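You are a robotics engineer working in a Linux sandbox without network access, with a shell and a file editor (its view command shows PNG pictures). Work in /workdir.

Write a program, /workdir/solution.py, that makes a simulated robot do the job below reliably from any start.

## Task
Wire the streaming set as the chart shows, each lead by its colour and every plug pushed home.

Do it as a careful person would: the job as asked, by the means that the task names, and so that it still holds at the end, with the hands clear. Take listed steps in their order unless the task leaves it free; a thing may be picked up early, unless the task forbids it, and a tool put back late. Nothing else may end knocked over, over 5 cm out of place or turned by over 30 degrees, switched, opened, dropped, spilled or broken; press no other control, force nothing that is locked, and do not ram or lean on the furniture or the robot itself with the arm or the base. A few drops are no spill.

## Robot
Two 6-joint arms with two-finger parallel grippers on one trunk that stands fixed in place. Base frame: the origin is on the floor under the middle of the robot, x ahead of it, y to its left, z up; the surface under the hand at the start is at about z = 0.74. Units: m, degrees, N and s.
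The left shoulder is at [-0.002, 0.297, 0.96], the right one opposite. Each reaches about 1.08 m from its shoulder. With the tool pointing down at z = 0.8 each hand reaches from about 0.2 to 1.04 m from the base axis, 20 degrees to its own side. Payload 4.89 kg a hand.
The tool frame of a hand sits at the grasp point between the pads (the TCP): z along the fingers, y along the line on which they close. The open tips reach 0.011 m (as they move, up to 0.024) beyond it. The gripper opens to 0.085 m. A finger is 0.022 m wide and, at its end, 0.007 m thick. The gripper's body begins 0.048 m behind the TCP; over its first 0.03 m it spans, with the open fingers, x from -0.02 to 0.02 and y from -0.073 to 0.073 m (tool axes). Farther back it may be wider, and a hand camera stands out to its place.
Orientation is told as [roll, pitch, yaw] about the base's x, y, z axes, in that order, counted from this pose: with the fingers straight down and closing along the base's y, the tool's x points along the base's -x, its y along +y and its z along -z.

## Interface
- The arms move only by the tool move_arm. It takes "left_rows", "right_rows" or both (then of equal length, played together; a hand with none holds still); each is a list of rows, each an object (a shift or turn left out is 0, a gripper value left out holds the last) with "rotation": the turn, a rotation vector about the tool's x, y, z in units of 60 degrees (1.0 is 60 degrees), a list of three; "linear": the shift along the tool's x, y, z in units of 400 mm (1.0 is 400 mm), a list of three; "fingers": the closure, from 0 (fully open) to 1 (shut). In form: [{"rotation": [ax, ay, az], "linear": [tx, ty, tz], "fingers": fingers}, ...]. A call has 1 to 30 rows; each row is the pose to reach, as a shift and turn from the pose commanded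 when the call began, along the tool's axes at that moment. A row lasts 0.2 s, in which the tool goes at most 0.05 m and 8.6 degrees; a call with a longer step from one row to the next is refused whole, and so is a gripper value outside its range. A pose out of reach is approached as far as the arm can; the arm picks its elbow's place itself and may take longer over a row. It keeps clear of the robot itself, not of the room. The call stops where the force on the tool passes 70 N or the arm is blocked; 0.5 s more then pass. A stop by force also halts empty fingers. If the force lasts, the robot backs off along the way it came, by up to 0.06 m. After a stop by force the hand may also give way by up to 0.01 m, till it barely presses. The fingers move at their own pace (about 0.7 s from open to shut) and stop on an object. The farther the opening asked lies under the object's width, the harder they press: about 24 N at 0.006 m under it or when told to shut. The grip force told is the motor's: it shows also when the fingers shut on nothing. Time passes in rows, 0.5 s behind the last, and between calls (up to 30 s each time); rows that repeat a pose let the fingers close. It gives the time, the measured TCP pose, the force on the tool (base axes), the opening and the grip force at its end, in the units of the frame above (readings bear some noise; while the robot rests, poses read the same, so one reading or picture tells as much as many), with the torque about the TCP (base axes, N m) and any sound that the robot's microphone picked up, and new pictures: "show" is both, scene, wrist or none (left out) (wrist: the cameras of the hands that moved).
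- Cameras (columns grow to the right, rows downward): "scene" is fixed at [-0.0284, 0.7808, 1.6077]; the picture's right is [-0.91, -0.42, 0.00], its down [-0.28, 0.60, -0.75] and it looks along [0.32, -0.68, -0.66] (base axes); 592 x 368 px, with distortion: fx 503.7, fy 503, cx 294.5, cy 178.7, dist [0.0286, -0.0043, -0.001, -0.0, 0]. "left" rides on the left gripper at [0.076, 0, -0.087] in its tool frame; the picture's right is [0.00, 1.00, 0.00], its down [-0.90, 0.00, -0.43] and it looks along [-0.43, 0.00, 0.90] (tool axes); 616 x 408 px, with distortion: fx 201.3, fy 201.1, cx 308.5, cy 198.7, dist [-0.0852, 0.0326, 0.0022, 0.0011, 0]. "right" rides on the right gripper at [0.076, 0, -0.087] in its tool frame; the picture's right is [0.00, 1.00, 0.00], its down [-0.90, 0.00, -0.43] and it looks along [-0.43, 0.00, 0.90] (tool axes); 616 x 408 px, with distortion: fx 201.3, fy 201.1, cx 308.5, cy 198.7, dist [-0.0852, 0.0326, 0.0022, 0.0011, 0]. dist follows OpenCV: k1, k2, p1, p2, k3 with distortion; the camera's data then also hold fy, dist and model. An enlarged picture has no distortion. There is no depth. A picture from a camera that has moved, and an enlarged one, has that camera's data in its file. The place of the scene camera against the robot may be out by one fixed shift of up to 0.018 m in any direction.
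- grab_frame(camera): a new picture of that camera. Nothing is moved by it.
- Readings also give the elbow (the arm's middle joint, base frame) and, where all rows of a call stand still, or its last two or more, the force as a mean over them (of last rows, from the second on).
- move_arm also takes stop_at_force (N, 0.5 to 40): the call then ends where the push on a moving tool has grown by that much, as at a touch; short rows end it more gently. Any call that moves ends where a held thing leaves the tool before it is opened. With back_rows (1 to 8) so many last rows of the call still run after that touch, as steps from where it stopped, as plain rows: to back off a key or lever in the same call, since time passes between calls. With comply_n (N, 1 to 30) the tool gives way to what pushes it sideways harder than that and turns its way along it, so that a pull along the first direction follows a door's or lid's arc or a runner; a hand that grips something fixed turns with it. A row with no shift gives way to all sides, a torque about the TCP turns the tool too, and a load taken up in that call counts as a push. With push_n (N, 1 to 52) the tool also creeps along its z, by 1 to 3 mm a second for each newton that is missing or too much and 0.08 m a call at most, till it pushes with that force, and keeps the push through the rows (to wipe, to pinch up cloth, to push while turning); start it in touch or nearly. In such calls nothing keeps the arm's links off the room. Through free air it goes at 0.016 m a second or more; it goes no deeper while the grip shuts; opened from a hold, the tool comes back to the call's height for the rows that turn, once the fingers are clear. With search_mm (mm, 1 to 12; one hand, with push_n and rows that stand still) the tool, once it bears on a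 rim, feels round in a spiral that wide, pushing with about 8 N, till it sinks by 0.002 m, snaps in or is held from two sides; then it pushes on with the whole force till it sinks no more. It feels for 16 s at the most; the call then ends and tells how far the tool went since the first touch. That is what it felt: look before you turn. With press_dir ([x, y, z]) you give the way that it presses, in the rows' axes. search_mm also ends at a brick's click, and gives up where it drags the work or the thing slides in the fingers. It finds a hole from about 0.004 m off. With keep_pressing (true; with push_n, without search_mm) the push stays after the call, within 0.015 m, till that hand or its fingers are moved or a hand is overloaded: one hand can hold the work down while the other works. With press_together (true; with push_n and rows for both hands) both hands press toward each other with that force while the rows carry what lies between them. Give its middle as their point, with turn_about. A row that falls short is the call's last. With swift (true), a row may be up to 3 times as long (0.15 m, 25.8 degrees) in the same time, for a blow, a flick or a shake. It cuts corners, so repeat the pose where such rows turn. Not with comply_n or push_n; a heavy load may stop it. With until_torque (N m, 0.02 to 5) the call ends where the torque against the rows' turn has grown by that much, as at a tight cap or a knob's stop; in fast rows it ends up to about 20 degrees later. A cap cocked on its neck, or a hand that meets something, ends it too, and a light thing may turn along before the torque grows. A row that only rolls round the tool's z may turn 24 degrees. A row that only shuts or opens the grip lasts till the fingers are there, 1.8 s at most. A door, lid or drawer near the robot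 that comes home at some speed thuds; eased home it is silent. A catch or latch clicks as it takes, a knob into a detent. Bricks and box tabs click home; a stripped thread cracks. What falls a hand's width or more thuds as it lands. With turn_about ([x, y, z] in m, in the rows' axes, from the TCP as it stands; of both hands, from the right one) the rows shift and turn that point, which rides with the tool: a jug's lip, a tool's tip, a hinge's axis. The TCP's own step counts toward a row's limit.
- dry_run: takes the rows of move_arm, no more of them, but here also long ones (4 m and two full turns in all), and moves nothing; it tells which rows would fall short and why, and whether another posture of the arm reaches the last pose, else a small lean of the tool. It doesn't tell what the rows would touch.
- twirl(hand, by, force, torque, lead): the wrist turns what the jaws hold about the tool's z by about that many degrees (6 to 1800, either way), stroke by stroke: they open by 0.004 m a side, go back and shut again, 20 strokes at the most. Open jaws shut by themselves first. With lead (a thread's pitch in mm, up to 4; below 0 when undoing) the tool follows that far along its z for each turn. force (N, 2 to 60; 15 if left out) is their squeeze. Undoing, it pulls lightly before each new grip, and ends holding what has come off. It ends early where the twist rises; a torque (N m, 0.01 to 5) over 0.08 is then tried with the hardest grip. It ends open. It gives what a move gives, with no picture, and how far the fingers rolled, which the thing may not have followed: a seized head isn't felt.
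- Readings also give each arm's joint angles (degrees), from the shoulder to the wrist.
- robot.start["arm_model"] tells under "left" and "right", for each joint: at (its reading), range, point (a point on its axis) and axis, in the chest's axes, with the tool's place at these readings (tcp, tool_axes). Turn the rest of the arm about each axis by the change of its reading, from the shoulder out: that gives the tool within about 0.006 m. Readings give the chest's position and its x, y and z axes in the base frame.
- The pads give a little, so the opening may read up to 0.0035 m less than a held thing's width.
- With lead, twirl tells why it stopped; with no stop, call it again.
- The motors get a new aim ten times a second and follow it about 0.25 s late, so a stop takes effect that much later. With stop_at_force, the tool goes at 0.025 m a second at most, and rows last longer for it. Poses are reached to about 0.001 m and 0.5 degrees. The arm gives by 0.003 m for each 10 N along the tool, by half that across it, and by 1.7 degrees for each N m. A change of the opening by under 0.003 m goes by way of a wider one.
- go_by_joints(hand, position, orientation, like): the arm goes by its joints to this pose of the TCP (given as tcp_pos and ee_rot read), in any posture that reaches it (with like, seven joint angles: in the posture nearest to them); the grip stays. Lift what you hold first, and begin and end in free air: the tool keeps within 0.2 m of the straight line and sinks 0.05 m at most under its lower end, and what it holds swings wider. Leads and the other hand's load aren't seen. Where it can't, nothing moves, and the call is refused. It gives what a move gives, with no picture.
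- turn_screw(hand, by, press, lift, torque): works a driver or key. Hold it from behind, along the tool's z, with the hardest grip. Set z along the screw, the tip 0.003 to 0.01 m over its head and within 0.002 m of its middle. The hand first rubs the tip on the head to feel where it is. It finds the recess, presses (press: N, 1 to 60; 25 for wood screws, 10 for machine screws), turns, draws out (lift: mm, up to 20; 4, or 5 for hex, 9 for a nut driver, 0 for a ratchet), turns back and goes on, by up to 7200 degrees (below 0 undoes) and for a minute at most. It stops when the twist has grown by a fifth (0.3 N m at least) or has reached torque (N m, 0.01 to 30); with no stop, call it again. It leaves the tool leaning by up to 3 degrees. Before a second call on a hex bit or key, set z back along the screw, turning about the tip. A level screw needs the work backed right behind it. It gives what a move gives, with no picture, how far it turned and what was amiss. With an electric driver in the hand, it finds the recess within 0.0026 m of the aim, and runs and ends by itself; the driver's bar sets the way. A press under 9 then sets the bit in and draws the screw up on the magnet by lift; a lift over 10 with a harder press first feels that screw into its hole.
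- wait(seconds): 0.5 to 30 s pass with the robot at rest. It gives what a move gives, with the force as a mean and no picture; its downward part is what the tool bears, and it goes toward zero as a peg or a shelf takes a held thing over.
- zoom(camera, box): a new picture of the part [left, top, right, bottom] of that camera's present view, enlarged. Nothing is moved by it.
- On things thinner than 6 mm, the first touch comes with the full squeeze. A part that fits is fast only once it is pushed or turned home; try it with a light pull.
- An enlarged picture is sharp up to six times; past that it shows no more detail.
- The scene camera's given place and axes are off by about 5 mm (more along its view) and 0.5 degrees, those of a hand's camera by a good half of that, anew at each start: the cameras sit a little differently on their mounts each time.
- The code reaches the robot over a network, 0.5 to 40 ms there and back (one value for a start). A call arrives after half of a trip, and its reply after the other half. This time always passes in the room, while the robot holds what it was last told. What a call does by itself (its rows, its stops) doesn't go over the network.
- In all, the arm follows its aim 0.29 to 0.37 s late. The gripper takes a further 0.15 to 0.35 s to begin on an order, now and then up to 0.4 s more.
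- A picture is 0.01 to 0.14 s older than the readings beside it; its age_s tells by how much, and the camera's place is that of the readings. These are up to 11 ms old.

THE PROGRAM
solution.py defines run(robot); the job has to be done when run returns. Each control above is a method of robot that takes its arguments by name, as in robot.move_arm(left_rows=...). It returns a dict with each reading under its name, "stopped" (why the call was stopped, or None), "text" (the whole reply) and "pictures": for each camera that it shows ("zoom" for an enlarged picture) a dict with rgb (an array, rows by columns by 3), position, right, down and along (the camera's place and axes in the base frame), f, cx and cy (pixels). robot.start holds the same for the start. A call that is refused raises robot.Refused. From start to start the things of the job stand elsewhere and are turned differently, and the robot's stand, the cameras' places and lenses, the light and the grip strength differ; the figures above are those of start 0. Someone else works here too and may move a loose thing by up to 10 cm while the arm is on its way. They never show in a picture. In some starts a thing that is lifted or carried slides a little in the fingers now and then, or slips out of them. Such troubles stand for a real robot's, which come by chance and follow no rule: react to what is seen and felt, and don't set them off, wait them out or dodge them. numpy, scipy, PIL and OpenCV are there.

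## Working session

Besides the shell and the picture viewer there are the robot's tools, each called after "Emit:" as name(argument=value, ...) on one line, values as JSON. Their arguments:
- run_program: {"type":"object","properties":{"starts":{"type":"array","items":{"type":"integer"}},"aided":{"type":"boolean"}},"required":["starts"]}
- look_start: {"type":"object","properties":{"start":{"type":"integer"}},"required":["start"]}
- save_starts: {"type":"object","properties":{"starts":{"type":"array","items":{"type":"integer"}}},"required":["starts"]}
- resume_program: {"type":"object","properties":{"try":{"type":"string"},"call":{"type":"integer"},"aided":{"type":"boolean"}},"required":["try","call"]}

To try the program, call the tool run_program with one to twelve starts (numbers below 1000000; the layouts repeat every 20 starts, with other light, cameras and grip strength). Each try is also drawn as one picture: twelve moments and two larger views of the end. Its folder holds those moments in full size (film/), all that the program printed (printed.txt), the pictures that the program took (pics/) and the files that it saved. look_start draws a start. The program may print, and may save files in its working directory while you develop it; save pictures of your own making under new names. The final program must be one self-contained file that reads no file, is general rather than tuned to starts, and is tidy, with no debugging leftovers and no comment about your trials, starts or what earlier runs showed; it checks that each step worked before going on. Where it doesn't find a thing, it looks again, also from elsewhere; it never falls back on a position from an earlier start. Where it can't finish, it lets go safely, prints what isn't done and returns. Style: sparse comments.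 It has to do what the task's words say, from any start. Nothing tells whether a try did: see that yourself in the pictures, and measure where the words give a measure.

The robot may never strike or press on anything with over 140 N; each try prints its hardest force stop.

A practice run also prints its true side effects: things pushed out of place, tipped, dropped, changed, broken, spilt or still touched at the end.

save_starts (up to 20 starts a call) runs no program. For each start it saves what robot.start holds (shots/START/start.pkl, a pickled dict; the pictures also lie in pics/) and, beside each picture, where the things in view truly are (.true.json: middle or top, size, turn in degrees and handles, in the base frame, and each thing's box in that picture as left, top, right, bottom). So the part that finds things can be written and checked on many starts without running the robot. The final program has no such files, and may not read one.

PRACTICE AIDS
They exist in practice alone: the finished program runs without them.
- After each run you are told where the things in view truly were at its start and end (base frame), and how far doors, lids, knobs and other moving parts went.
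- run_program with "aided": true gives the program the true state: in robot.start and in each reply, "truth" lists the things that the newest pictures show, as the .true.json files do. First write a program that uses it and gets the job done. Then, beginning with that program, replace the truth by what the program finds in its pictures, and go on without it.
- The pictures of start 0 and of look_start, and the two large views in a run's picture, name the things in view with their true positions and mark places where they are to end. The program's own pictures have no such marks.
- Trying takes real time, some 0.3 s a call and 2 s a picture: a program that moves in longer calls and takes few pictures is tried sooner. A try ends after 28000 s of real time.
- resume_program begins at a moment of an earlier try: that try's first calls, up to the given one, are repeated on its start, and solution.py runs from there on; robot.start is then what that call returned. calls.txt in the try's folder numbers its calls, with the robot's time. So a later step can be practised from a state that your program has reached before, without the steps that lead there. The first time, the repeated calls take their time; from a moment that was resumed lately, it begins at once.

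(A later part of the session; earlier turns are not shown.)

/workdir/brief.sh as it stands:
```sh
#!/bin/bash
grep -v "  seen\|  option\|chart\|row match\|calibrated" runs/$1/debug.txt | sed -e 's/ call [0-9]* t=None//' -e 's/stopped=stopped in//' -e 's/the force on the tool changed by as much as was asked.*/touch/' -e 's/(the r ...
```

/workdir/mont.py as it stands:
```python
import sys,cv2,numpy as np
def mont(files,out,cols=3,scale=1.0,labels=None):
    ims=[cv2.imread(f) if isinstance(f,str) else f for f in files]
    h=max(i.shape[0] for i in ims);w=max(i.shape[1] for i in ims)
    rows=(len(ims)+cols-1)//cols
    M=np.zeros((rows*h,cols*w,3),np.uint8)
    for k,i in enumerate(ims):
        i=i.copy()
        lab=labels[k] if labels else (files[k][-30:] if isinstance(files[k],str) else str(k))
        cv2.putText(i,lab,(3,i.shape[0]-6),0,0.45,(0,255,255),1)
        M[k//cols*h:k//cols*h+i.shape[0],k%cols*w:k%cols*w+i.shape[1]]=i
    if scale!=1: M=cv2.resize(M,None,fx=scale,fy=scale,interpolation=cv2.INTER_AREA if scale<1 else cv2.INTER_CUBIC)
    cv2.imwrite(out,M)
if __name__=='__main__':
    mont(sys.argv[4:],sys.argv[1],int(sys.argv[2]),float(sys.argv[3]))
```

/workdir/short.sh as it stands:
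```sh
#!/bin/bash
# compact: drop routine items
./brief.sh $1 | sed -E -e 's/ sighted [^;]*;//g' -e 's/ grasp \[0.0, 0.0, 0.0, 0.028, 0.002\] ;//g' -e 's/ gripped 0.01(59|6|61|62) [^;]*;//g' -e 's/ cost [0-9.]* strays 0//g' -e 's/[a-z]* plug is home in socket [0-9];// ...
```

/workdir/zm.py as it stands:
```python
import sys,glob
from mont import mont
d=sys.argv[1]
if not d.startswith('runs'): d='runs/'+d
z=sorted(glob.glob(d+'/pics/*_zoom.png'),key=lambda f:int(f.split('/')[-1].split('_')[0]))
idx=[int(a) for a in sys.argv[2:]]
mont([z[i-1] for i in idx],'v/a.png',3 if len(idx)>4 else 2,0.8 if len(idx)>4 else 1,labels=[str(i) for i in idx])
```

Emit:
run_program(starts=[79,68,61,63,67,70,72,78])

```text
start 79: the program ran to its end; ended at 473 s after 238 calls; force stops 0; side effects: none; picture: runs/017_start79/film.png
truly, at the start (base frame, m): red lead middle [0.592, 0.049, 0.743]; red plug middle [0.591, 0.258, 0.748], turned 118.0 degrees; red plug middle [0.592, -0.16, 0.748], turned 107.0 degrees; green lead middle [0.393, 0.108, 0.743]; green plug middle [0.391, 0.317, 0.748], turned 101.0 degrees; green plug middle [0.395, -0.101, 0.748], turned 107.0 degrees; blue lead middle [0.524, -0.002, 0.743]; blue plug middle [0.544, 0.206, 0.748], turned 90.0 degrees; blue plug middle [0.504, -0.21, 0.748], turned 116.0 degrees; yellow lead middle [0.453, 0.166, 0.743]; yellow plug middle [0.447, 0.375, 0.748], turned 97.0 degrees; yellow plug middle [0.46, -0.043, 0.748], turned 119.0 degrees; purple keycap middle [0.52, 0.415, 0.746], turned -90.0 degrees; blue keycap middle [0.57, 0.415, 0.746], turned -90.0 degrees; green keycap middle [0.52, 0.465, 0.746], turned -90.0 degrees; orange keycap middle [0.57, 0.465, 0.746], turned -90.0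 degrees
truly, at the end (base frame, m): red lead middle [0.517, 0.193, 0.758]; red plug middle [0.614, 0.313, 0.78], turned -107.0 degrees; red plug middle [0.614, 0.108, 0.78], turned -108.0 degrees; green lead middle [0.508, 0.164, 0.761]; green plug middle [0.614, 0.233, 0.78], turned 106.0 degrees; green plug middle [0.614, 0.154, 0.78], turned -91.0 degrees; blue lead middle [0.539, 0.035, 0.762]; blue plug middle [0.614, 0.016, 0.78], turned -54.0 degrees; blue plug middle [0.614, -0.063, 0.78], turned -153.0 degrees; yellow lead middle [0.511, -0.045, 0.757]; yellow plug middle [0.614, -0.143, 0.78], turned -3.0 degrees; yellow plug middle [0.614, 0.062, 0.78], turned -17.0 degrees
truly, parts that move: blue mailer left inner wall turns from 90 (shut) to 0 (open) degrees: -0 at the start, -0 to -0 on the way, -0 at the end; blue mailer left wall top turns from 90 (shut) to 0 (open) degrees: -0 at the start, -0 to -0 on the way, -0 at the end; blue mailer left back ear turns from 90 (shut) to 0 (open) degrees: 0 at the start, 0 to 0 on the way, 0 at the end; blue mailer left outer wall turns from 90 (shut) to 0 (open) degrees: -0 at the start, -0 to -0 on the way, -0 at the end; blue mailer left front ear turns from 90 (shut) to 0 (open) degrees: -0 at the start, -0 to -0 on the way, -0 at the end
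all plugs are home

start 68: the program ran to its end; ended at 663 s after 298 calls; force stops 0; side effects: none; picture: runs/017_start68/film.png
truly, at the start (base frame, m): red lead middle [0.34, -0.144, 0.743]; red plug middle [0.345, 0.065, 0.748], turned 117.0 degrees; red plug middle [0.335, -0.353, 0.748], turned 105.0 degrees; green lead middle [0.254, -0.196, 0.744]; green plug middle [0.235, 0.01, 0.748], turned 101.0 degrees; green plug middle [0.246, -0.405, 0.748], turned 21.0 degrees; blue lead middle [0.398, -0.173, 0.743]; blue plug middle [0.39, 0.036, 0.748], turned 98.0 degrees; blue plug middle [0.408, -0.382, 0.748], turned 124.0 degrees; yellow lead middle [0.264, -0.063, 0.744]; yellow plug middle [0.263, 0.145, 0.748], turned 108.0 degrees; yellow plug middle [0.265, -0.273, 0.748], turned 89.0 degrees; keycap box middle [0.495, -0.485, 0.748], turned -90.0 degrees; blue mailer left inner wall middle [0.341, -0.518, 0.741], turned to -0.0 degrees (shut 90.0, open 0.0); blue mailer left lid wing middle [0.498, -0.6, 0.741], turned to 0.0 degrees (shut 90.0, open 0.0); blue mailer left back ear middle [0.419, -0.591, 0.741], turned to 0.0 degrees (shut 90.0, open 0.0)
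truly, at the end (base frame, m): red lead middle [0.362, 0.007, 0.756]; red plug middle [0.464, 0.113, 0.78], turned 73.0 degrees; red plug middle [0.464, -0.092, 0.78], turned 86.0 degrees; green lead middle [0.372, -0.054, 0.766]; green plug middle [0.464, -0.046, 0.78], turned -123.0 degrees; green plug middle [0.464, 0.033, 0.78], turned -90.0 degrees; blue lead middle [0.349, -0.237, 0.76]; blue plug middle [0.464, -0.184, 0.78], turned -143.0 degrees; blue plug middle [0.464, -0.263, 0.78], turned -36.0 degrees; yellow lead middle [0.368, -0.219, 0.779]; yellow plug middle [0.464, -0.138, 0.78], turned 86.0 degrees; yellow plug middle [0.464, -0.343, 0.78], turned 90.0 degrees
truly, parts that move: blue mailer left inner wall turns from 90 (shut) to 0 (open) degrees: -0 at the start, -0 to -0 on the way, -0 at the end; blue mailer left lid wing turns from 90 (shut) to 0 (open) degrees: 0 at the start, 0 to 0 on the way, 0 at the end; blue mailer left back ear turns from 90 (shut) to 0 (open) degrees: 0 at the start, 0 to 0 on the way, 0 at the end; blue mailer left wall top turns from 90 (shut) to 0 (open) degrees: -0 at the start, -0 to -0 on the way, -0 at the end; blue mailer left outer wall turns from 90 (shut) to 0 (open) degrees: -0 at the start, -0 to -0 on the way, -0 at the end
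green plug: the fingers missed the plug
green plug: the fingers missed the plug
green plug: there is no room for the fingers
green plug: the lead is caught
all plugs are home

start 61: the program ran to its end; ended at 863 s after 408 calls; force stops 0; side effects: none; picture: runs/017_start61/film.png
truly, at the start (base frame, m): red lead middle [0.392, -0.119, 0.743]; red plug middle [0.419, 0.082, 0.748], turned 88.0 degrees; red plug middle [0.367, -0.32, 0.748], turned 83.0 degrees; green lead middle [0.297, 0.09, 0.743]; green plug middle [0.284, 0.299, 0.748], turned 107.0 degrees; green plug middle [0.311, -0.118, 0.748], turned 116.0 degrees; blue lead middle [0.391, -0.012, 0.744]; blue plug middle [0.384, 0.197, 0.748], turned 94.0 degrees; blue plug middle [0.41, -0.219, 0.748], turned 98.0 degrees; yellow lead middle [0.27, -0.108, 0.743]; yellow plug middle [0.308, 0.097, 0.748], turned 76.0 degrees; yellow plug middle [0.233, -0.314, 0.748], turned 109.0 degrees; yellow keycap middle [0.47, 0.315, 0.746], turned -90.0 degrees; silver knob middle [0.525, 0.34, 0.748], turned -90.0 degrees; blue keycap middle [0.42, 0.315, 0.746], turned -90.0 degrees; red keycap middle [0.47, 0.365, 0.746], turned -90.0 degrees
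truly, at the end (base frame, m): red lead middle [0.41, 0.108, 0.762]; red plug middle [0.464, 0.008, 0.78], turned -82.0 degrees; red plug middle [0.464, 0.213, 0.78], turned 130.0 degrees; green lead middle [0.35, 0.082, 0.76]; green plug middle [0.464, 0.054, 0.78], turned 81.0 degrees; green plug middle [0.464, 0.133, 0.78], turned -90.0 degrees; blue lead middle [0.35, -0.115, 0.759]; blue plug middle [0.464, -0.084, 0.78], turned 76.0 degrees; blue plug middle [0.464, -0.163, 0.78], turned 119.0 degrees; yellow lead middle [0.359, -0.146, 0.763]; yellow plug middle [0.464, -0.038, 0.78], turned 133.0 degrees; yellow plug middle [0.464, -0.243, 0.78], turned 27.0 degrees
truly, parts that move: blue mailer left inner wall turns from 90 (shut) to 0 (open) degrees: -0 at the start, -0 to -0 on the way, -0 at the end; blue mailer left wall top turns from 90 (shut) to 0 (open) degrees: -0 at the start, -0 to -0 on the way, -0 at the end; blue mailer left back ear turns from 90 (shut) to 0 (open) degrees: 0 at the start, 0 to 0 on the way, 0 at the end; blue mailer left outer wall turns from 90 (shut) to 0 (open) degrees: -0 at the start, -0 to -0 on the way, -0 at the end
red plug: the fingers missed the plug
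red plug: the fingers missed the plug
red plug: the fingers missed the plug
red plug: the fingers missed the plug
red plug: the fingers missed the plug
red plug: the fingers missed the plug
all plugs are home

start 63: the program ran to its end; ended at 524 s after 234 calls; force stops 0; side effects: none; picture: runs/017_start63/film.png
truly, at the start (base frame, m): red lead middle [0.319, -0.157, 0.743]; red plug middle [0.345, 0.05, 0.748], turned 112.0 degrees; red plug middle [0.292, -0.364, 0.748], turned 101.0 degrees; green lead middle [0.223, -0.056, 0.743]; green plug middle [0.226, 0.153, 0.748], turned 99.0 degrees; green plug middle [0.22, -0.265, 0.748], turned 106.0 degrees; blue lead middle [0.403, -0.159, 0.743]; blue plug middle [0.43, 0.048, 0.748], turned 90.0 degrees; blue plug middle [0.376, -0.366, 0.748], turned 116.0 degrees; yellow lead middle [0.352, -0.035, 0.743]; yellow plug middle [0.345, 0.174, 0.748], turned 92.0 degrees; yellow plug middle [0.358, -0.244, 0.748], turned 123.0 degrees; keycap box middle [0.495, -0.435, 0.748], turned -90.0 degrees; blue mailer left lid wing middle [0.498, -0.55, 0.741], turned to 0.0 degrees (shut 90.0, open 0.0); blue mailer left back ear middle [0.419, -0.541, 0.741], turned to 0.0 degrees (shut 90.0, open 0.0); blue mailer tuck flap middle [0.571, -0.64, 0.741], turned to -0.0 degrees (shut 90.0, open 0.0)
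truly, at the end (base frame, m): red lead middle [0.361, 0.057, 0.757]; red plug middle [0.464, 0.163, 0.78], turned 84.0 degrees; red plug middle [0.464, -0.042, 0.78], turned 19.0 degrees; green lead middle [0.348, 0.038, 0.761]; green plug middle [0.464, 0.083, 0.78], turned 73.0 degrees; green plug middle [0.464, 0.004, 0.78], turned 152.0 degrees; blue lead middle [0.349, -0.167, 0.759]; blue plug middle [0.464, -0.134, 0.78], turned 90.0 degrees; blue plug middle [0.464, -0.213, 0.78], turned 95.0 degrees; yellow lead middle [0.359, -0.196, 0.764]; yellow plug middle [0.464, -0.088, 0.78], turned 146.0 degrees; yellow plug middle [0.464, -0.293, 0.78], turned 113.0 degrees
truly, parts that move: blue mailer left lid wing turns from 90 (shut) to 0 (open) degrees: 0 at the start, 0 to 0 on the way, 0 at the end; blue mailer left back ear turns from 90 (shut) to 0 (open) degrees: 0 at the start, 0 to 0 on the way, 0 at the end; blue mailer tuck flap turns from 90 (shut) to 0 (open) degrees: -0 at the start, -0 to -0 on the way, -0 at the end; blue mailer left inner wall turns from 90 (shut) to 0 (open) degrees: -0 at the start, -0 to -0 on the way, -0 at the end; blue mailer left wall top turns from 90 (shut) to 0 (open) degrees: -0 at the start, -0 to -0 on the way, -0 at the end; blue mailer left outer wall turns from 90 (shut) to 0 (open) degrees: -0 at the start, -0 to -0 on the way, -0 at the end; blue mailer left front ear turns from 90 (shut) to 0 (open) degrees: -0 at the start, -0 to -0 on the way, -0 at the end
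all plugs are home

start 67: the program ran to its end; ended at 491 s after 259 calls; force stops 0; side effects: none; picture: runs/017_start67/film.png
truly, at the start (base frame, m): red lead middle [0.435, -0.153, 0.743]; red plug middle [0.438, 0.056, 0.748], turned 117.0 degrees; red plug middle [0.432, -0.362, 0.748], turned 106.0 degrees; green lead middle [0.237, -0.135, 0.743]; green plug middle [0.224, 0.074, 0.748], turned 104.0 degrees; green plug middle [0.249, -0.343, 0.748], turned 110.0 degrees; blue lead middle [0.37, -0.092, 0.743]; blue plug middle [0.349, 0.116, 0.748], turned 102.0 degrees; blue plug middle [0.391, -0.3, 0.748], turned 128.0 degrees; yellow lead middle [0.332, -0.191, 0.743]; yellow plug middle [0.315, 0.018, 0.748], turned 100.0 degrees; yellow plug middle [0.35, -0.399, 0.748], turned 122.0 degrees; keycap box middle [0.495, -0.485, 0.748], turned -90.0 degrees; blue mailer left lid wing middle [0.498, -0.6, 0.741], turned to 0.0 degrees (shut 90.0, open 0.0); blue mailer left back ear middle [0.419, -0.591, 0.741], turned to 0.0 degrees (shut 90.0, open 0.0); leaflet middle [0.754, -0.71, 0.873], turned -90.0 degrees
truly, at the end (base frame, m): red lead middle [0.361, 0.003, 0.759]; red plug middle [0.463, 0.113, 0.78], turned -161.0 degrees; red plug middle [0.464, -0.092, 0.78], turned 14.0 degrees; green lead middle [0.348, -0.015, 0.761]; green plug middle [0.464, 0.033, 0.78], turned -179.0 degrees; green plug middle [0.464, -0.046, 0.78], turned 87.0 degrees; blue lead middle [0.349, -0.223, 0.76]; blue plug middle [0.464, -0.184, 0.78], turned 1.0 degrees; blue plug middle [0.464, -0.263, 0.78], turned 75.0 degrees; yellow lead middle [0.359, -0.249, 0.763]; yellow plug middle [0.464, -0.138, 0.78], turned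 90.0 degrees; yellow plug middle [0.464, -0.343, 0.78], turned 66.0 degrees
truly, parts that move: blue mailer left lid wing turns from 90 (shut) to 0 (open) degrees: 0 at the start, 0 to 0 on the way, 0 at the end; blue mailer left back ear turns from 90 (shut) to 0 (open) degrees: 0 at the start, 0 to 0 on the way, 0 at the end; blue mailer left inner wall turns from 90 (shut) to 0 (open) degrees: -0 at the start, -0 to -0 on the way, -0 at the end; blue mailer left wall top turns from 90 (shut) to 0 (open) degrees: -0 at the start, -0 to -0 on the way, -0 at the end; blue mailer left outer wall turns from 90 (shut) to 0 (open) degrees: -0 at the start, -0 to -0 on the way, -0 at the end; blue mailer left front ear turns from 90 (shut) to 0 (open) degrees: -0 at the start, -0 to -0 on the way, -0 at the end
yellow plug: there is no room for the fingers
all plugs are home

start 70: the program ran to its end; ended at 452 s after 224 calls; force stops 0; side effects: none; picture: runs/017_start70/film.png
truly, at the start (base frame, m): red lead middle [0.437, -0.076, 0.743]; red plug middle [0.437, 0.133, 0.748], turned 118.0 degrees; red plug middle [0.437, -0.285, 0.748], turned 107.0 degrees; green lead middle [0.352, 0.03, 0.743]; green plug middle [0.356, 0.239, 0.748], turned 55.0 degrees; green plug middle [0.328, -0.177, 0.748], turned 107.0 degrees; blue lead middle [0.519, -0.047, 0.743]; blue plug middle [0.534, 0.161, 0.748], turned 92.0 degrees; blue plug middle [0.504, -0.256, 0.748], turned 118.0 degrees; yellow lead middle [0.364, -0.115, 0.743]; yellow plug middle [0.336, 0.092, 0.748], turned 104.0 degrees; yellow plug middle [0.374, -0.324, 0.748], turned -120.0 degrees; yellow keycap middle [0.57, 0.265, 0.746], turned -90.0 degrees; blue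 keycap middle [0.52, 0.265, 0.746], turned -90.0 degrees; purple keycap middle [0.47, 0.265, 0.746], turned -90.0 degrees; silver knob middle [0.625, 0.29, 0.748], turned -90.0 degrees
truly, at the end (base frame, m): red lead middle [0.461, 0.057, 0.757]; red plug middle [0.564, 0.163, 0.78], turned -117.0 degrees; red plug middle [0.564, -0.042, 0.78], turned -21.0 degrees; green lead middle [0.449, 0.036, 0.761]; green plug middle [0.564, 0.083, 0.78], turned -82.0 degrees; green plug middle [0.564, 0.004, 0.78], turned 60.0 degrees; blue lead middle [0.449, -0.171, 0.759]; blue plug middle [0.564, -0.134, 0.78], turned -76.0 degrees; blue plug middle [0.564, -0.213, 0.78], turned 63.0 degrees; yellow lead middle [0.459, -0.197, 0.764]; yellow plug middle [0.564, -0.088, 0.78], turned 138.0 degrees; yellow plug middle [0.564, -0.293, 0.78], turned 60.0 degrees
truly, parts that move: blue mailer left inner wall turns from 90 (shut) to 0 (open) degrees: -0 at the start, -0 to -0 on the way, -0 at the end; blue mailer left wall top turns from 90 (shut) to 0 (open) degrees: -0 at the start, -0 to -0 on the way, -0 at the end; blue mailer left back ear turns from 90 (shut) to 0 (open) degrees: 0 at the start, 0 to 0 on the way, 0 at the end; blue mailer left outer wall turns from 90 (shut) to 0 (open) degrees: -0 at the start, -0 to -0 on the way, -0 at the end; blue mailer left front ear turns from 90 (shut) to 0 (open) degrees: -0 at the start, -0 to -0 on the way, -0 at the end
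all plugs are home

start 72: the program ran to its end; ended at 482 s after 236 calls; force stops 0; side effects: none; picture: runs/017_start72/film.png
truly, at the start (base frame, m): red lead middle [0.537, -0.039, 0.743]; red plug middle [0.535, 0.17, 0.748], turned 119.0 degrees; red plug middle [0.539, -0.248, 0.748], turned 107.0 degrees; green lead middle [0.349, -0.067, 0.743]; green plug middle [0.34, 0.142, 0.748], turned 103.0 degrees; green plug middle [0.359, -0.276, 0.748], turned 109.0 degrees; blue lead middle [0.468, -0.113, 0.743]; blue plug middle [0.464, 0.096, 0.748], turned 97.0 degrees; blue plug middle [0.473, -0.322, 0.748], turned 123.0 degrees; yellow lead middle [0.421, -0.092, 0.743]; yellow plug middle [0.415, 0.117, 0.748], turned 97.0 degrees; yellow plug middle [0.426, -0.301, 0.748], turned 119.0 degrees; silver knob middle [0.625, 0.29, 0.748], turned -90.0 degrees; yellow keycap middle [0.57, 0.265, 0.746], turned -90.0 degrees; blue keycap middle [0.52, 0.265, 0.746], turned -90.0 degrees; red keycap middle [0.57, 0.315, 0.746], turned -90.0 degrees
truly, at the end (base frame, m): red lead middle [0.461, 0.054, 0.759]; red plug middle [0.564, 0.163, 0.78], turned 113.0 degrees; red plug middle [0.564, -0.042, 0.78], turned -78.0 degrees; green lead middle [0.448, 0.036, 0.761]; green plug middle [0.564, 0.083, 0.78], turned -96.0 degrees; green plug middle [0.564, 0.004, 0.78], turned -77.0 degrees; blue lead middle [0.449, -0.18, 0.76]; blue plug middle [0.564, -0.134, 0.78], turned 90.0 degrees; blue plug middle [0.564, -0.213, 0.78], turned -108.0 degrees; yellow lead middle [0.459, -0.2, 0.764]; yellow plug middle [0.564, -0.088, 0.78], turned 90.0 degrees; yellow plug middle [0.564, -0.293, 0.78], turned 27.0 degrees
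truly, parts that move: blue mailer left inner wall turns from 90 (shut) to 0 (open) degrees: -0 at the start, -0 to -0 on the way, -0 at the end; blue mailer left wall top turns from 90 (shut) to 0 (open) degrees: -0 at the start, -0 to -0 on the way, -0 at the end; blue mailer left back ear turns from 90 (shut) to 0 (open) degrees: 0 at the start, 0 to 0 on the way, 0 at the end; blue mailer left outer wall turns from 90 (shut) to 0 (open) degrees: -0 at the start, -0 to -0 on the way, -0 at the end; blue mailer left front ear turns from 90 (shut) to 0 (open) degrees: -0 at the start, -0 to -0 on the way, -0 at the end
all plugs are home

start 78: the program ran to its end; ended at 485 s after 230 calls; force stops 0; side effects: none; picture: runs/017_start78/film.png
truly, at the start (base frame, m): red lead middle [0.437, 0.036, 0.743]; red plug middle [0.435, 0.245, 0.748], turned 119.0 degrees; red plug middle [0.439, -0.173, 0.748], turned 107.0 degrees; green lead middle [0.349, -0.019, 0.743]; green plug middle [0.362, 0.189, 0.748], turned 97.0 degrees; green plug middle [0.336, -0.228, 0.748], turned 103.0 degrees; blue lead middle [0.499, 0.033, 0.743]; blue plug middle [0.509, 0.242, 0.748], turned 93.0 degrees; blue plug middle [0.489, -0.175, 0.748], turned 119.0 degrees; yellow lead middle [0.377, 0.096, 0.743]; yellow plug middle [0.37, 0.305, 0.748], turned 97.0 degrees; yellow plug middle [0.385, -0.112, 0.748], turned 120.0 degrees; silver knob middle [0.625, 0.44, 0.748], turned -90.0 degrees; leaflet middle [0.794, 0.6, 0.873], turned -90.0 degrees; keycap box middle [0.595, -0.285, 0.748], turned -90.0 degrees; yellow keycap middle [0.57, 0.415, 0.746], turned -90.0 degrees
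truly, at the end (base frame, m): red lead middle [0.461, 0.202, 0.76]; red plug middle [0.564, 0.108, 0.78], turned -92.0 degrees; red plug middle [0.564, 0.313, 0.78], turned -90.0 degrees; green lead middle [0.448, 0.188, 0.761]; green plug middle [0.564, 0.233, 0.78], turned 115.0 degrees; green plug middle [0.564, 0.154, 0.78], turned 158.0 degrees; blue lead middle [0.45, -0.011, 0.76]; blue plug middle [0.564, 0.016, 0.78], turned -35.0 degrees; blue plug middle [0.564, -0.063, 0.78], turned -96.0 degrees; yellow lead middle [0.46, -0.049, 0.762]; yellow plug middle [0.564, 0.062, 0.78], turned 90.0 degrees; yellow plug middle [0.564, -0.143, 0.78], turned 88.0 degrees
truly, parts that move: blue mailer left inner wall turns from 90 (shut) to 0 (open) degrees: -0 at the start, -0 to -0 on the way, -0 at the end; blue mailer left wall top turns from 90 (shut) to 0 (open) degrees: -0 at the start, -0 to -0 on the way, -0 at the end; blue mailer left back ear turns from 90 (shut) to 0 (open) degrees: 0 at the start, 0 to 0 on the way, 0 at the end; blue mailer left outer wall turns from 90 (shut) to 0 (open) degrees: -0 at the start, -0 to -0 on the way, -0 at the end; blue mailer left front ear turns from 90 (shut) to 0 (open) degrees: -0 at the start, -0 to -0 on the way, -0 at the end
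all plugs are home
```

```bash
cd /workdir; for r in 61 68 67; do echo == $r; ./short.sh 017_start$r; done; ./short.sh 017_start79 | head -4
```

```text
== 61
{1}{2}{3}{4}{5}{6}{7}{8}{9}{10}{11}{12}{13}{14}{15}
 blue [-0.06 -0.197] 6 left [-0.08 -0.15 0.07 0. ] 3.78;{16}{17} 3.9; T 16.3; T 19.1;{18} out -0.1;{19}{20}
 blue [-0.097 0.158] 5 left [-0.12 -0.11 0.2 0. ] 0.0;{21} gripped 0.0157 [ 1.9 0. -18.9] 0.9;{22} 4.0; T 14.6; T 18.8; T 26.4;{23} out -0.5;{24}{25}
 red [-0.103 -0.298] 0 left [-0.14 0.09 0.46 55. ] 2.92;{26}{27} 5.2; T 14.6; T 22.2;{28} out -0.2;{29}{30}
 red [-0.201 0.014] 3 left [-0.12 0.06 0.2 0. ] 2.41;{31} grasp [1.654, 0.0, -0.038, 0.028, 0.0047] pinned; gripped 0.0001 [ 3.4 0. -19.9] 0.5;red plug: the fingers missed the plug;{32}{33}
 red [-0.182 0.032] 3 right [-0.12 0.06 0.2 0. ] 1.9;{34} gripped 0.0225 [ 2.6 0. -18. ] 0.7;red plug: the fingers missed the plug;{35}{36}
 red [-0.182 0.031] 3 right [-0.12 0.06 0.2 0. ] 1.9;{37} pinch [2.0, 0.0, 0.035, 0.013, 0.0047] [-0.005 -0.001]; pinched 0.0063 1.0;{38} gripped 0.022 [ 2. 0. -18.2] 1.7;red plug: the fingers missed the plug;{39}{40}
 red [-0.016 0.228] 0 right [-0.14 0.09 0.46 55. ] 1.12 0; [call 157 t=302.7 stopped=None ['heard: pop']]; unplugged 0.5;{41} 6.3; T 18.2; T 25.5;{42} out -0.1;{43}{44}
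 red [-0.176 0.029] 3 left [-0.12 0.06 0.2 0. ] 1.6;{45} grasp [0.0, 0.0, 0.0, 0.028, 0.0047] ; pinch [2.0, 0.0, 0.035, 0.013, 0.0047] [-0.03 0. ]; pinched 0.0059 0.8;{46}{47} gripped 0.0224 [ 4.3 0. -17.3] 0.5;red plug: the fingers missed the plug;{48}{49}
 red [-0.208 0.03 ] 3 left [-0.12 0.06 0.2 0. ] 3.8;{50} pinch [2.0, 0.0, 0.035, 0.013, 0.0047] [-0.005 0.001]; pinched 0.0061 0.7;{51} gripped 0.0224 [ 2. 0. -17.3] 0.7;red plug: the fingers missed the plug;{52}{53}
 red [-0.212 0.03 ] 3 right [-0.12 0.06 0.2 0. ] 3.5;{54} pinch [2.0, 0.0, 0.035, 0.013, 0.0047] [-0.005 0. ]; pinched 0.006 1.0;{55} gripped 0.0226 [ 2.8 0. -19. ] 0.9;red plug: the fingers missed the plug;{56}{57}
 red [-0.016 0.228] 0 right [-0.14 0.09 0.46 55. ] 1.12 0; [call 247 t=481.7 stopped=None ['heard: pop']]; unplugged 0.4;{58} 4.7; T 18.1; T 22.3;{59} out -0.3;{60}{61}
 red [-0.188 0.012] 3 right [-0.12 0.06 0.2 0. ] 3.8;{62} grasp [0.0, 0.0, 0.0, 0.028, 0.0047] ; pinch [2.0, 0.0, 0.035, 0.013, 0.0047] [-0.017 0.021]; pinched 0.0066 1.2;{63}{64}{65} 4.1; T 17.7; T 21.0;{66} out 0.0;{67}{68}
 yellow [-0.144 0.107] 4 right [-0.1 -0.18 0.46 70. ] 2.92;{69} grasp [0.0, 0.0, 0.0, 0.028, 0.0047] ;{70}{71} 6.3; T 21.4;{72} out 0.1;{73}{74}
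 yellow [-0.135 -0.229] 7 left [-0.12 -0.19 0.2 0. ] 0.2;{75}{76} 5.4; T 18.2; T 24.4;{77} out 0.2;{78}{79}
 green [-0.186 0.303] 2 right [ -0.11 0.19 0.46 -60. ] 3.62;{80}{81} 3.6; T 14.8; T 19.7;{82} out -0.3;{83}{84}
 green [-0.182 0.246] 1 right [-0.12 0.11 0.2 0. ] 0.0;{85} gripped 0.0156 [ 3.5 0. -19.6] 0.5;{86} 5.2; T 13.0; T 20.0;{87} out -0.3;{88} final [-0.1, -0.4, -0.2, -0.2];{89} final [-0.1, -0.1, 0.0, 0.0];all plugs are home;
== 68
{1}{2}{3}{4}{5}{6} [call 14 t=21.0 stopped=None ["right hand out of reach, approached as far as the arm can: row 3 (row 3: the arm would meet the ro;{7}{8}{9}{10}{11}{12}{13}{14}{15}
 blue [-0.063 -0.259] 6 right [-0.08 -0.15 0.07 0. ] 0.65;{16}{17} 5.7; T 19.2;{18} out -0.2;{19}{20}
 blue [-0.076 0.144] 5 right [-0.12 -0.11 0.2 0. ] 0.0;{21}{22} 3.9; T 13.3; T 21.5;{23} out -0.4;{24}{25}
 red [-0.124 0.171] 0 right [-0.14 0.09 0.46 55. ] 2.92;{26}{27} 7.0; T 21.7;{28} out -0.7;{29}{30}
 red [-0.193 0.024] 3 right [-0.12 0.06 0.2 0. ] 0.0;{31} grasp [0.0, 0.0, 0.0, 0.028, 0.0047] ; gripped 0.0163 [ 2.2 0. -21.6] 1.3;{32}{33} 5.8; T 19.7;{34} out -0.4;{35}{36}
 yellow [-0.207 0.253] 4 right [-0.09 -0.19 0.46 75. ] 7.5;{37} gripped 0.0157 [ 1.4 0. -17.9] 0.8;{38} 6.4; T 17.8; T 25.8;{39} out -0.1;{40}{41}
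 yellow [-0.058 -0.189] 7 left [-0.12 -0.19 0.2 0. ] 0.2;{42} grasp [0.0, 0.0, 0.0, 0.028, 0.0047] ;{43}{44} 3.6; T 11.9; T 17.8; T 19.7;{45} out -0.5;{46}{47}
 green [-0.16 -0.11] 2 right [ -0.13 0.18 0.46 -50. ] 6.07;{48} grasp [1.6, 0.0, 0.05, 0.028, 0.0047] ; gripped 0.0064 [ 4.3 0. -20.5] 0.1;green plug: the fingers missed the plug;{49}{50}
 green [-0.15 -0.148] 1 right [-0.13 0.04 0.46 50. ] 8.06;{51} grasp [1.712, 0.0, 0.064, 0.028, 0.0047] pinned; gripped 0.0066 [ 2.3 0. -19.8] 1.1;green plug: the fingers missed the plug;{52}{53}
 green [-0.135 -0.172] 1 right [-0.14 0.01 0.46 55. ] 9.26;{54} grasp [4.2, 0.0, 0.0, 0.028, 0.0047] pinned;green plug: there is no room for the fingers;{55}{56}
 green [-0.136 -0.172] 1 right [-0.14 0.01 0.46 55. ] 12.95;{57} grasp [4.2, 0.0, 0.0, 0.028, 0.0047] ; gripped 0.0163 [ 3.1 0. -19.9] 2.1;{58} snag at [-0.136 -0.167 0.09 ] 0.3; snag at [-0.106 -0.018 0.088] 2.6;green plug: the lead is caught;{59}{60} [dry left hand would fall short: row 3 (row 3: the arm would meet the other arm; short by 0.011 m and 2.0 degrees; another postur;
 green [-0.198 -0.1 ] 2 right [ -0.13 0.18 0.46 -50. ] 7.41;{61} grasp [1.264, 0.0, 0.008, 0.028, 0.0047] ;{62} snag at [-0.137 0.155 0.448] 4.3;{63} entered False 1.9 4.6; searched 18.0 1.4; F 17.3; T 21.2;{64} out -0.5;{65}{66}
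 green [-0.188 0.084] 1 right [-0.12 0.11 0.2 0. ] 0.0;{67} gripped 0.0157 [ 3.2 0. -18.8] 0.6;{68} 2.6; T 15.3; T 21.0;{69} out -0.4;{70} final [-0.7, -0.7, -0.5, -0.2];{71} final [-0.1, -0.1, 0.1, -0.1];all plugs are home;
== 67
{1}{2}{3}{4}{5}{6} [call 14 t=21.3 stopped=None ["right hand out of reach, approached as far as the arm can: row 4 (row 4: the arm would meet the ro;{7}{8}{9}{10}{11}{12}{13}{14}{15}
 red [-0.031 0.162] 0 left [-0.08 0.23 0.07 0. ] -1.44;{16} grasp None ; pinch [2.0, -15.0, 0.035, 0.013, 0.0047] [-0.03 0. ]; pinched 0.0062 0.5;{17}{18} 8.5; T 21.9;{19} out 0.9;{20}{21}
 red [-0.08 -0.096] 3 left [-0.12 0.06 0.2 0. ] 0.0;{22} grasp [0.0, 0.0, 0.0, 0.028, 0.0047] ;{23}{24} 5.1; T 22.2;{25} out 0.0;{26}{27} [dry right hand would fall short: row 4 (row 4: the arm would meet the robot's body; short by 0.005 m and 0.0 degrees; another po; [dry right hand would fall short: row 4 (row 4: the arm would meet the robot's body; short by 0.005 m and 0.0 degrees; another po;
 green [-0.246 0.18 ] 1 left [-0.08 0.15 0.07 0. ] 1.72;{28}{29} 4.0; T 18.7; T 22.5;{30} out 0.1;{31}{32}
 green [-0.219 -0.152] 2 left [-0.12 0.11 0.2 0. ] 3.65;{33} gripped 0.0158 [ 3.3 0. -17.6] 0.7;{34} 4.0; T 16.8; T 21.7;{35} out 0.1;{36}{37}
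 blue [-0.079 -0.177] 6 left [-0.08 -0.15 0.07 0. ] 1.86;{38}{39} 3.9; T 13.0; T 18.3; T 23.0;{40} out -0.2;{41}{42}
 blue [-0.118 0.199] 5 left [-0.12 -0.11 0.2 0. ] 1.6;{43} grasp [1.504, 0.0, 0.038, 0.028, 0.0047] ; gripped 0.0157 [ 2.9 0. -21.9] 0.4;{44}{45} 5.0; F 12.6; F 12.8;{46} out 2.7; T 14.3; T 16.7; T 20.1;{47} out -0.6;{48}{49} [dry left hand would fall short: row 8, 9 (row 8: joint 3 at its end (1 is at the shoulder); short by 0.075 m and 63.0 degrees; a;
 yellow [-0.133 0.124] 4 left [-0.12 -0.02 0.16 0. ] 3.06;{50} grasp [4.2, 0.0, 0.0, 0.028, 0.0047] pinned;yellow plug: there is no room for the fingers;{51}{52} [dry left hand would fall short: row 8, 9 (row 8: joint 3 at its end (1 is at the shoulder); short by 0.07 m and 59.0 degrees; an;
 yellow [-0.121 -0.275] 7 left [ -0.14 -0.09 0.46 -55. ] 3.29;{53} gripped 0.0163 [ 2.4 0. -18.1] 0.2;{54} 6.1; T 19.7;{55} out 0.4;{56}{57}
 yellow [-0.211 -0.047] 4 left [-0.12 -0.06 0.2 0. ] 0.0;{58} gripped 0.0157 [ 3.3 0. -18.6] 0.5;{59} 5.0; T 18.0; T 21.6;{60} out 0.5;{61} final [0.5, 0.0, 0.0, 0.1];{62} final [0.1, -0.3, -0.1, 0.1];all plugs are home;
{1}{2}{3}{4}{5}{6}{7}{8}{9}{10}{11}{12}{13}{14}{15}
 red [-0.029 0.165] 0 left [-0.08 0.23 0.07 0. ] -1.12;{16} grasp None ; pinch [2.0, -18.0, 0.035, 0.013, 0.0052] [-0.03 0.05]; pinched 0.0064 1.2;{17}{18} 5.1; T 16.7; T 22.2;{19} out 0.0;{20}{21}
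 red [-0.056 -0.096] 3 left [-0.12 0.06 0.2 0. ] 0.18;{22} grasp [0.18, 6.0, 0.0, 0.028, 0.0032] ;{23} 5.2; T 18.9; T 25.4;{24} out -0.2;{25}{26}
 green [-0.23 0.224] 1 right [-0.08 0.15 0.07 0. ] 0.32;{27}{28} 2.6; F 12.8; T 13.5; T 21.1;{29} out -0.9;{30}{31}
```

```bash
cd /workdir && python3 zm.py 017_start61 25 30 31 34 38 44 46 50 63
```

```text
(no output)
```

View /workdir/v/a.png

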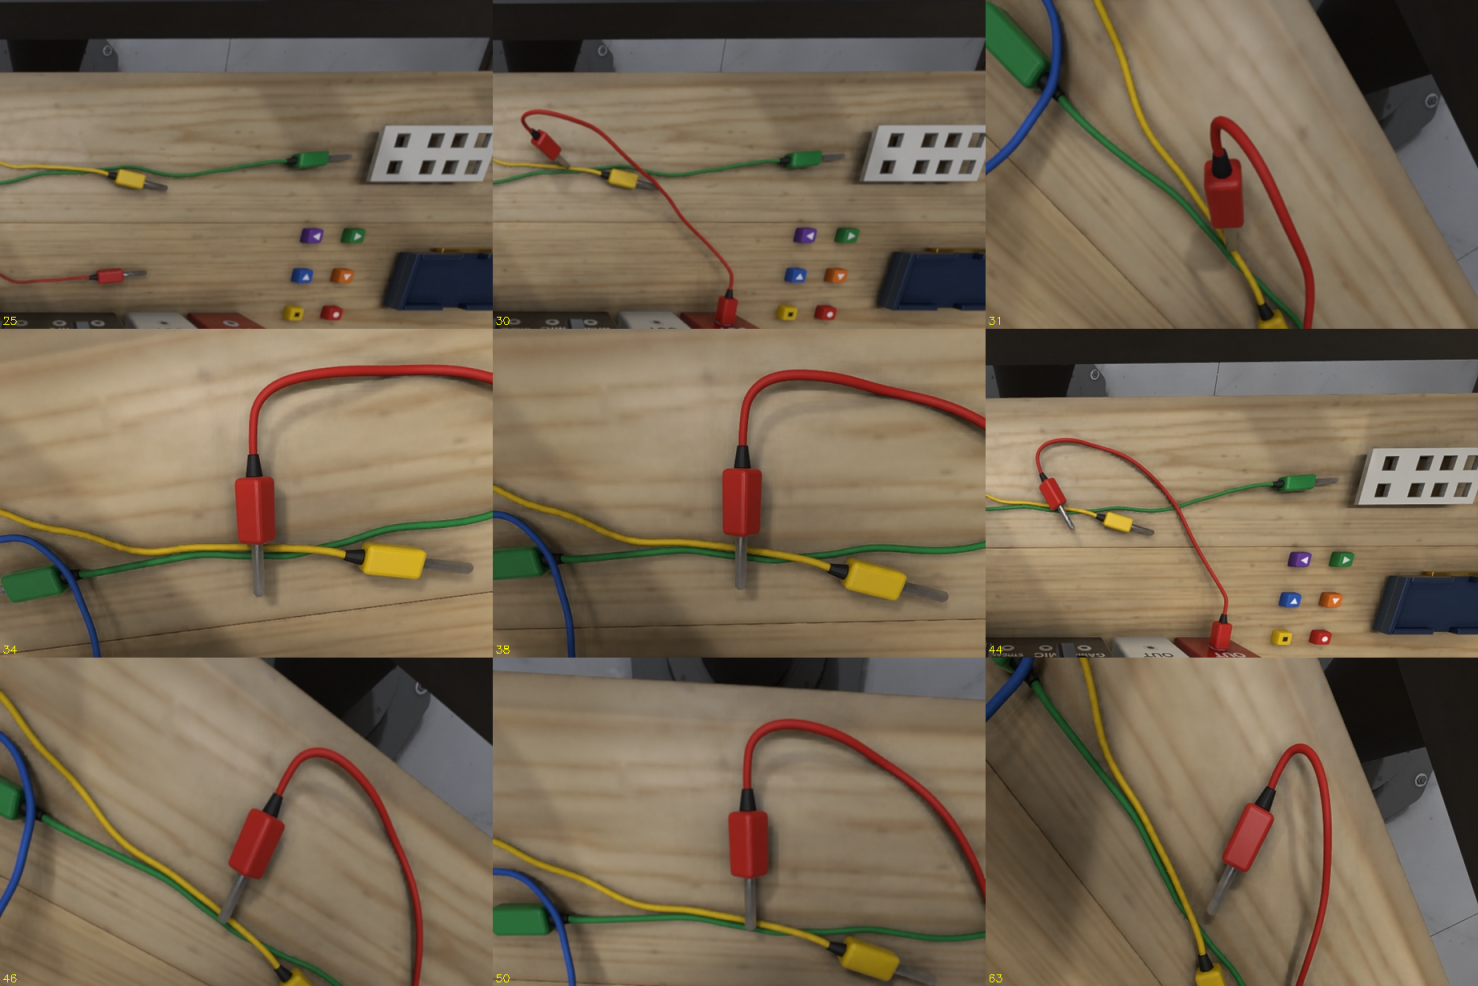

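```bash
cd /workdir && python3 zm.py 017_start68 46 48 51 54 57 61 && cp v/a.png v/b.png && python3 zm.py 017_start67 43 44 45 46 49 50
```

```text
(no output)
```

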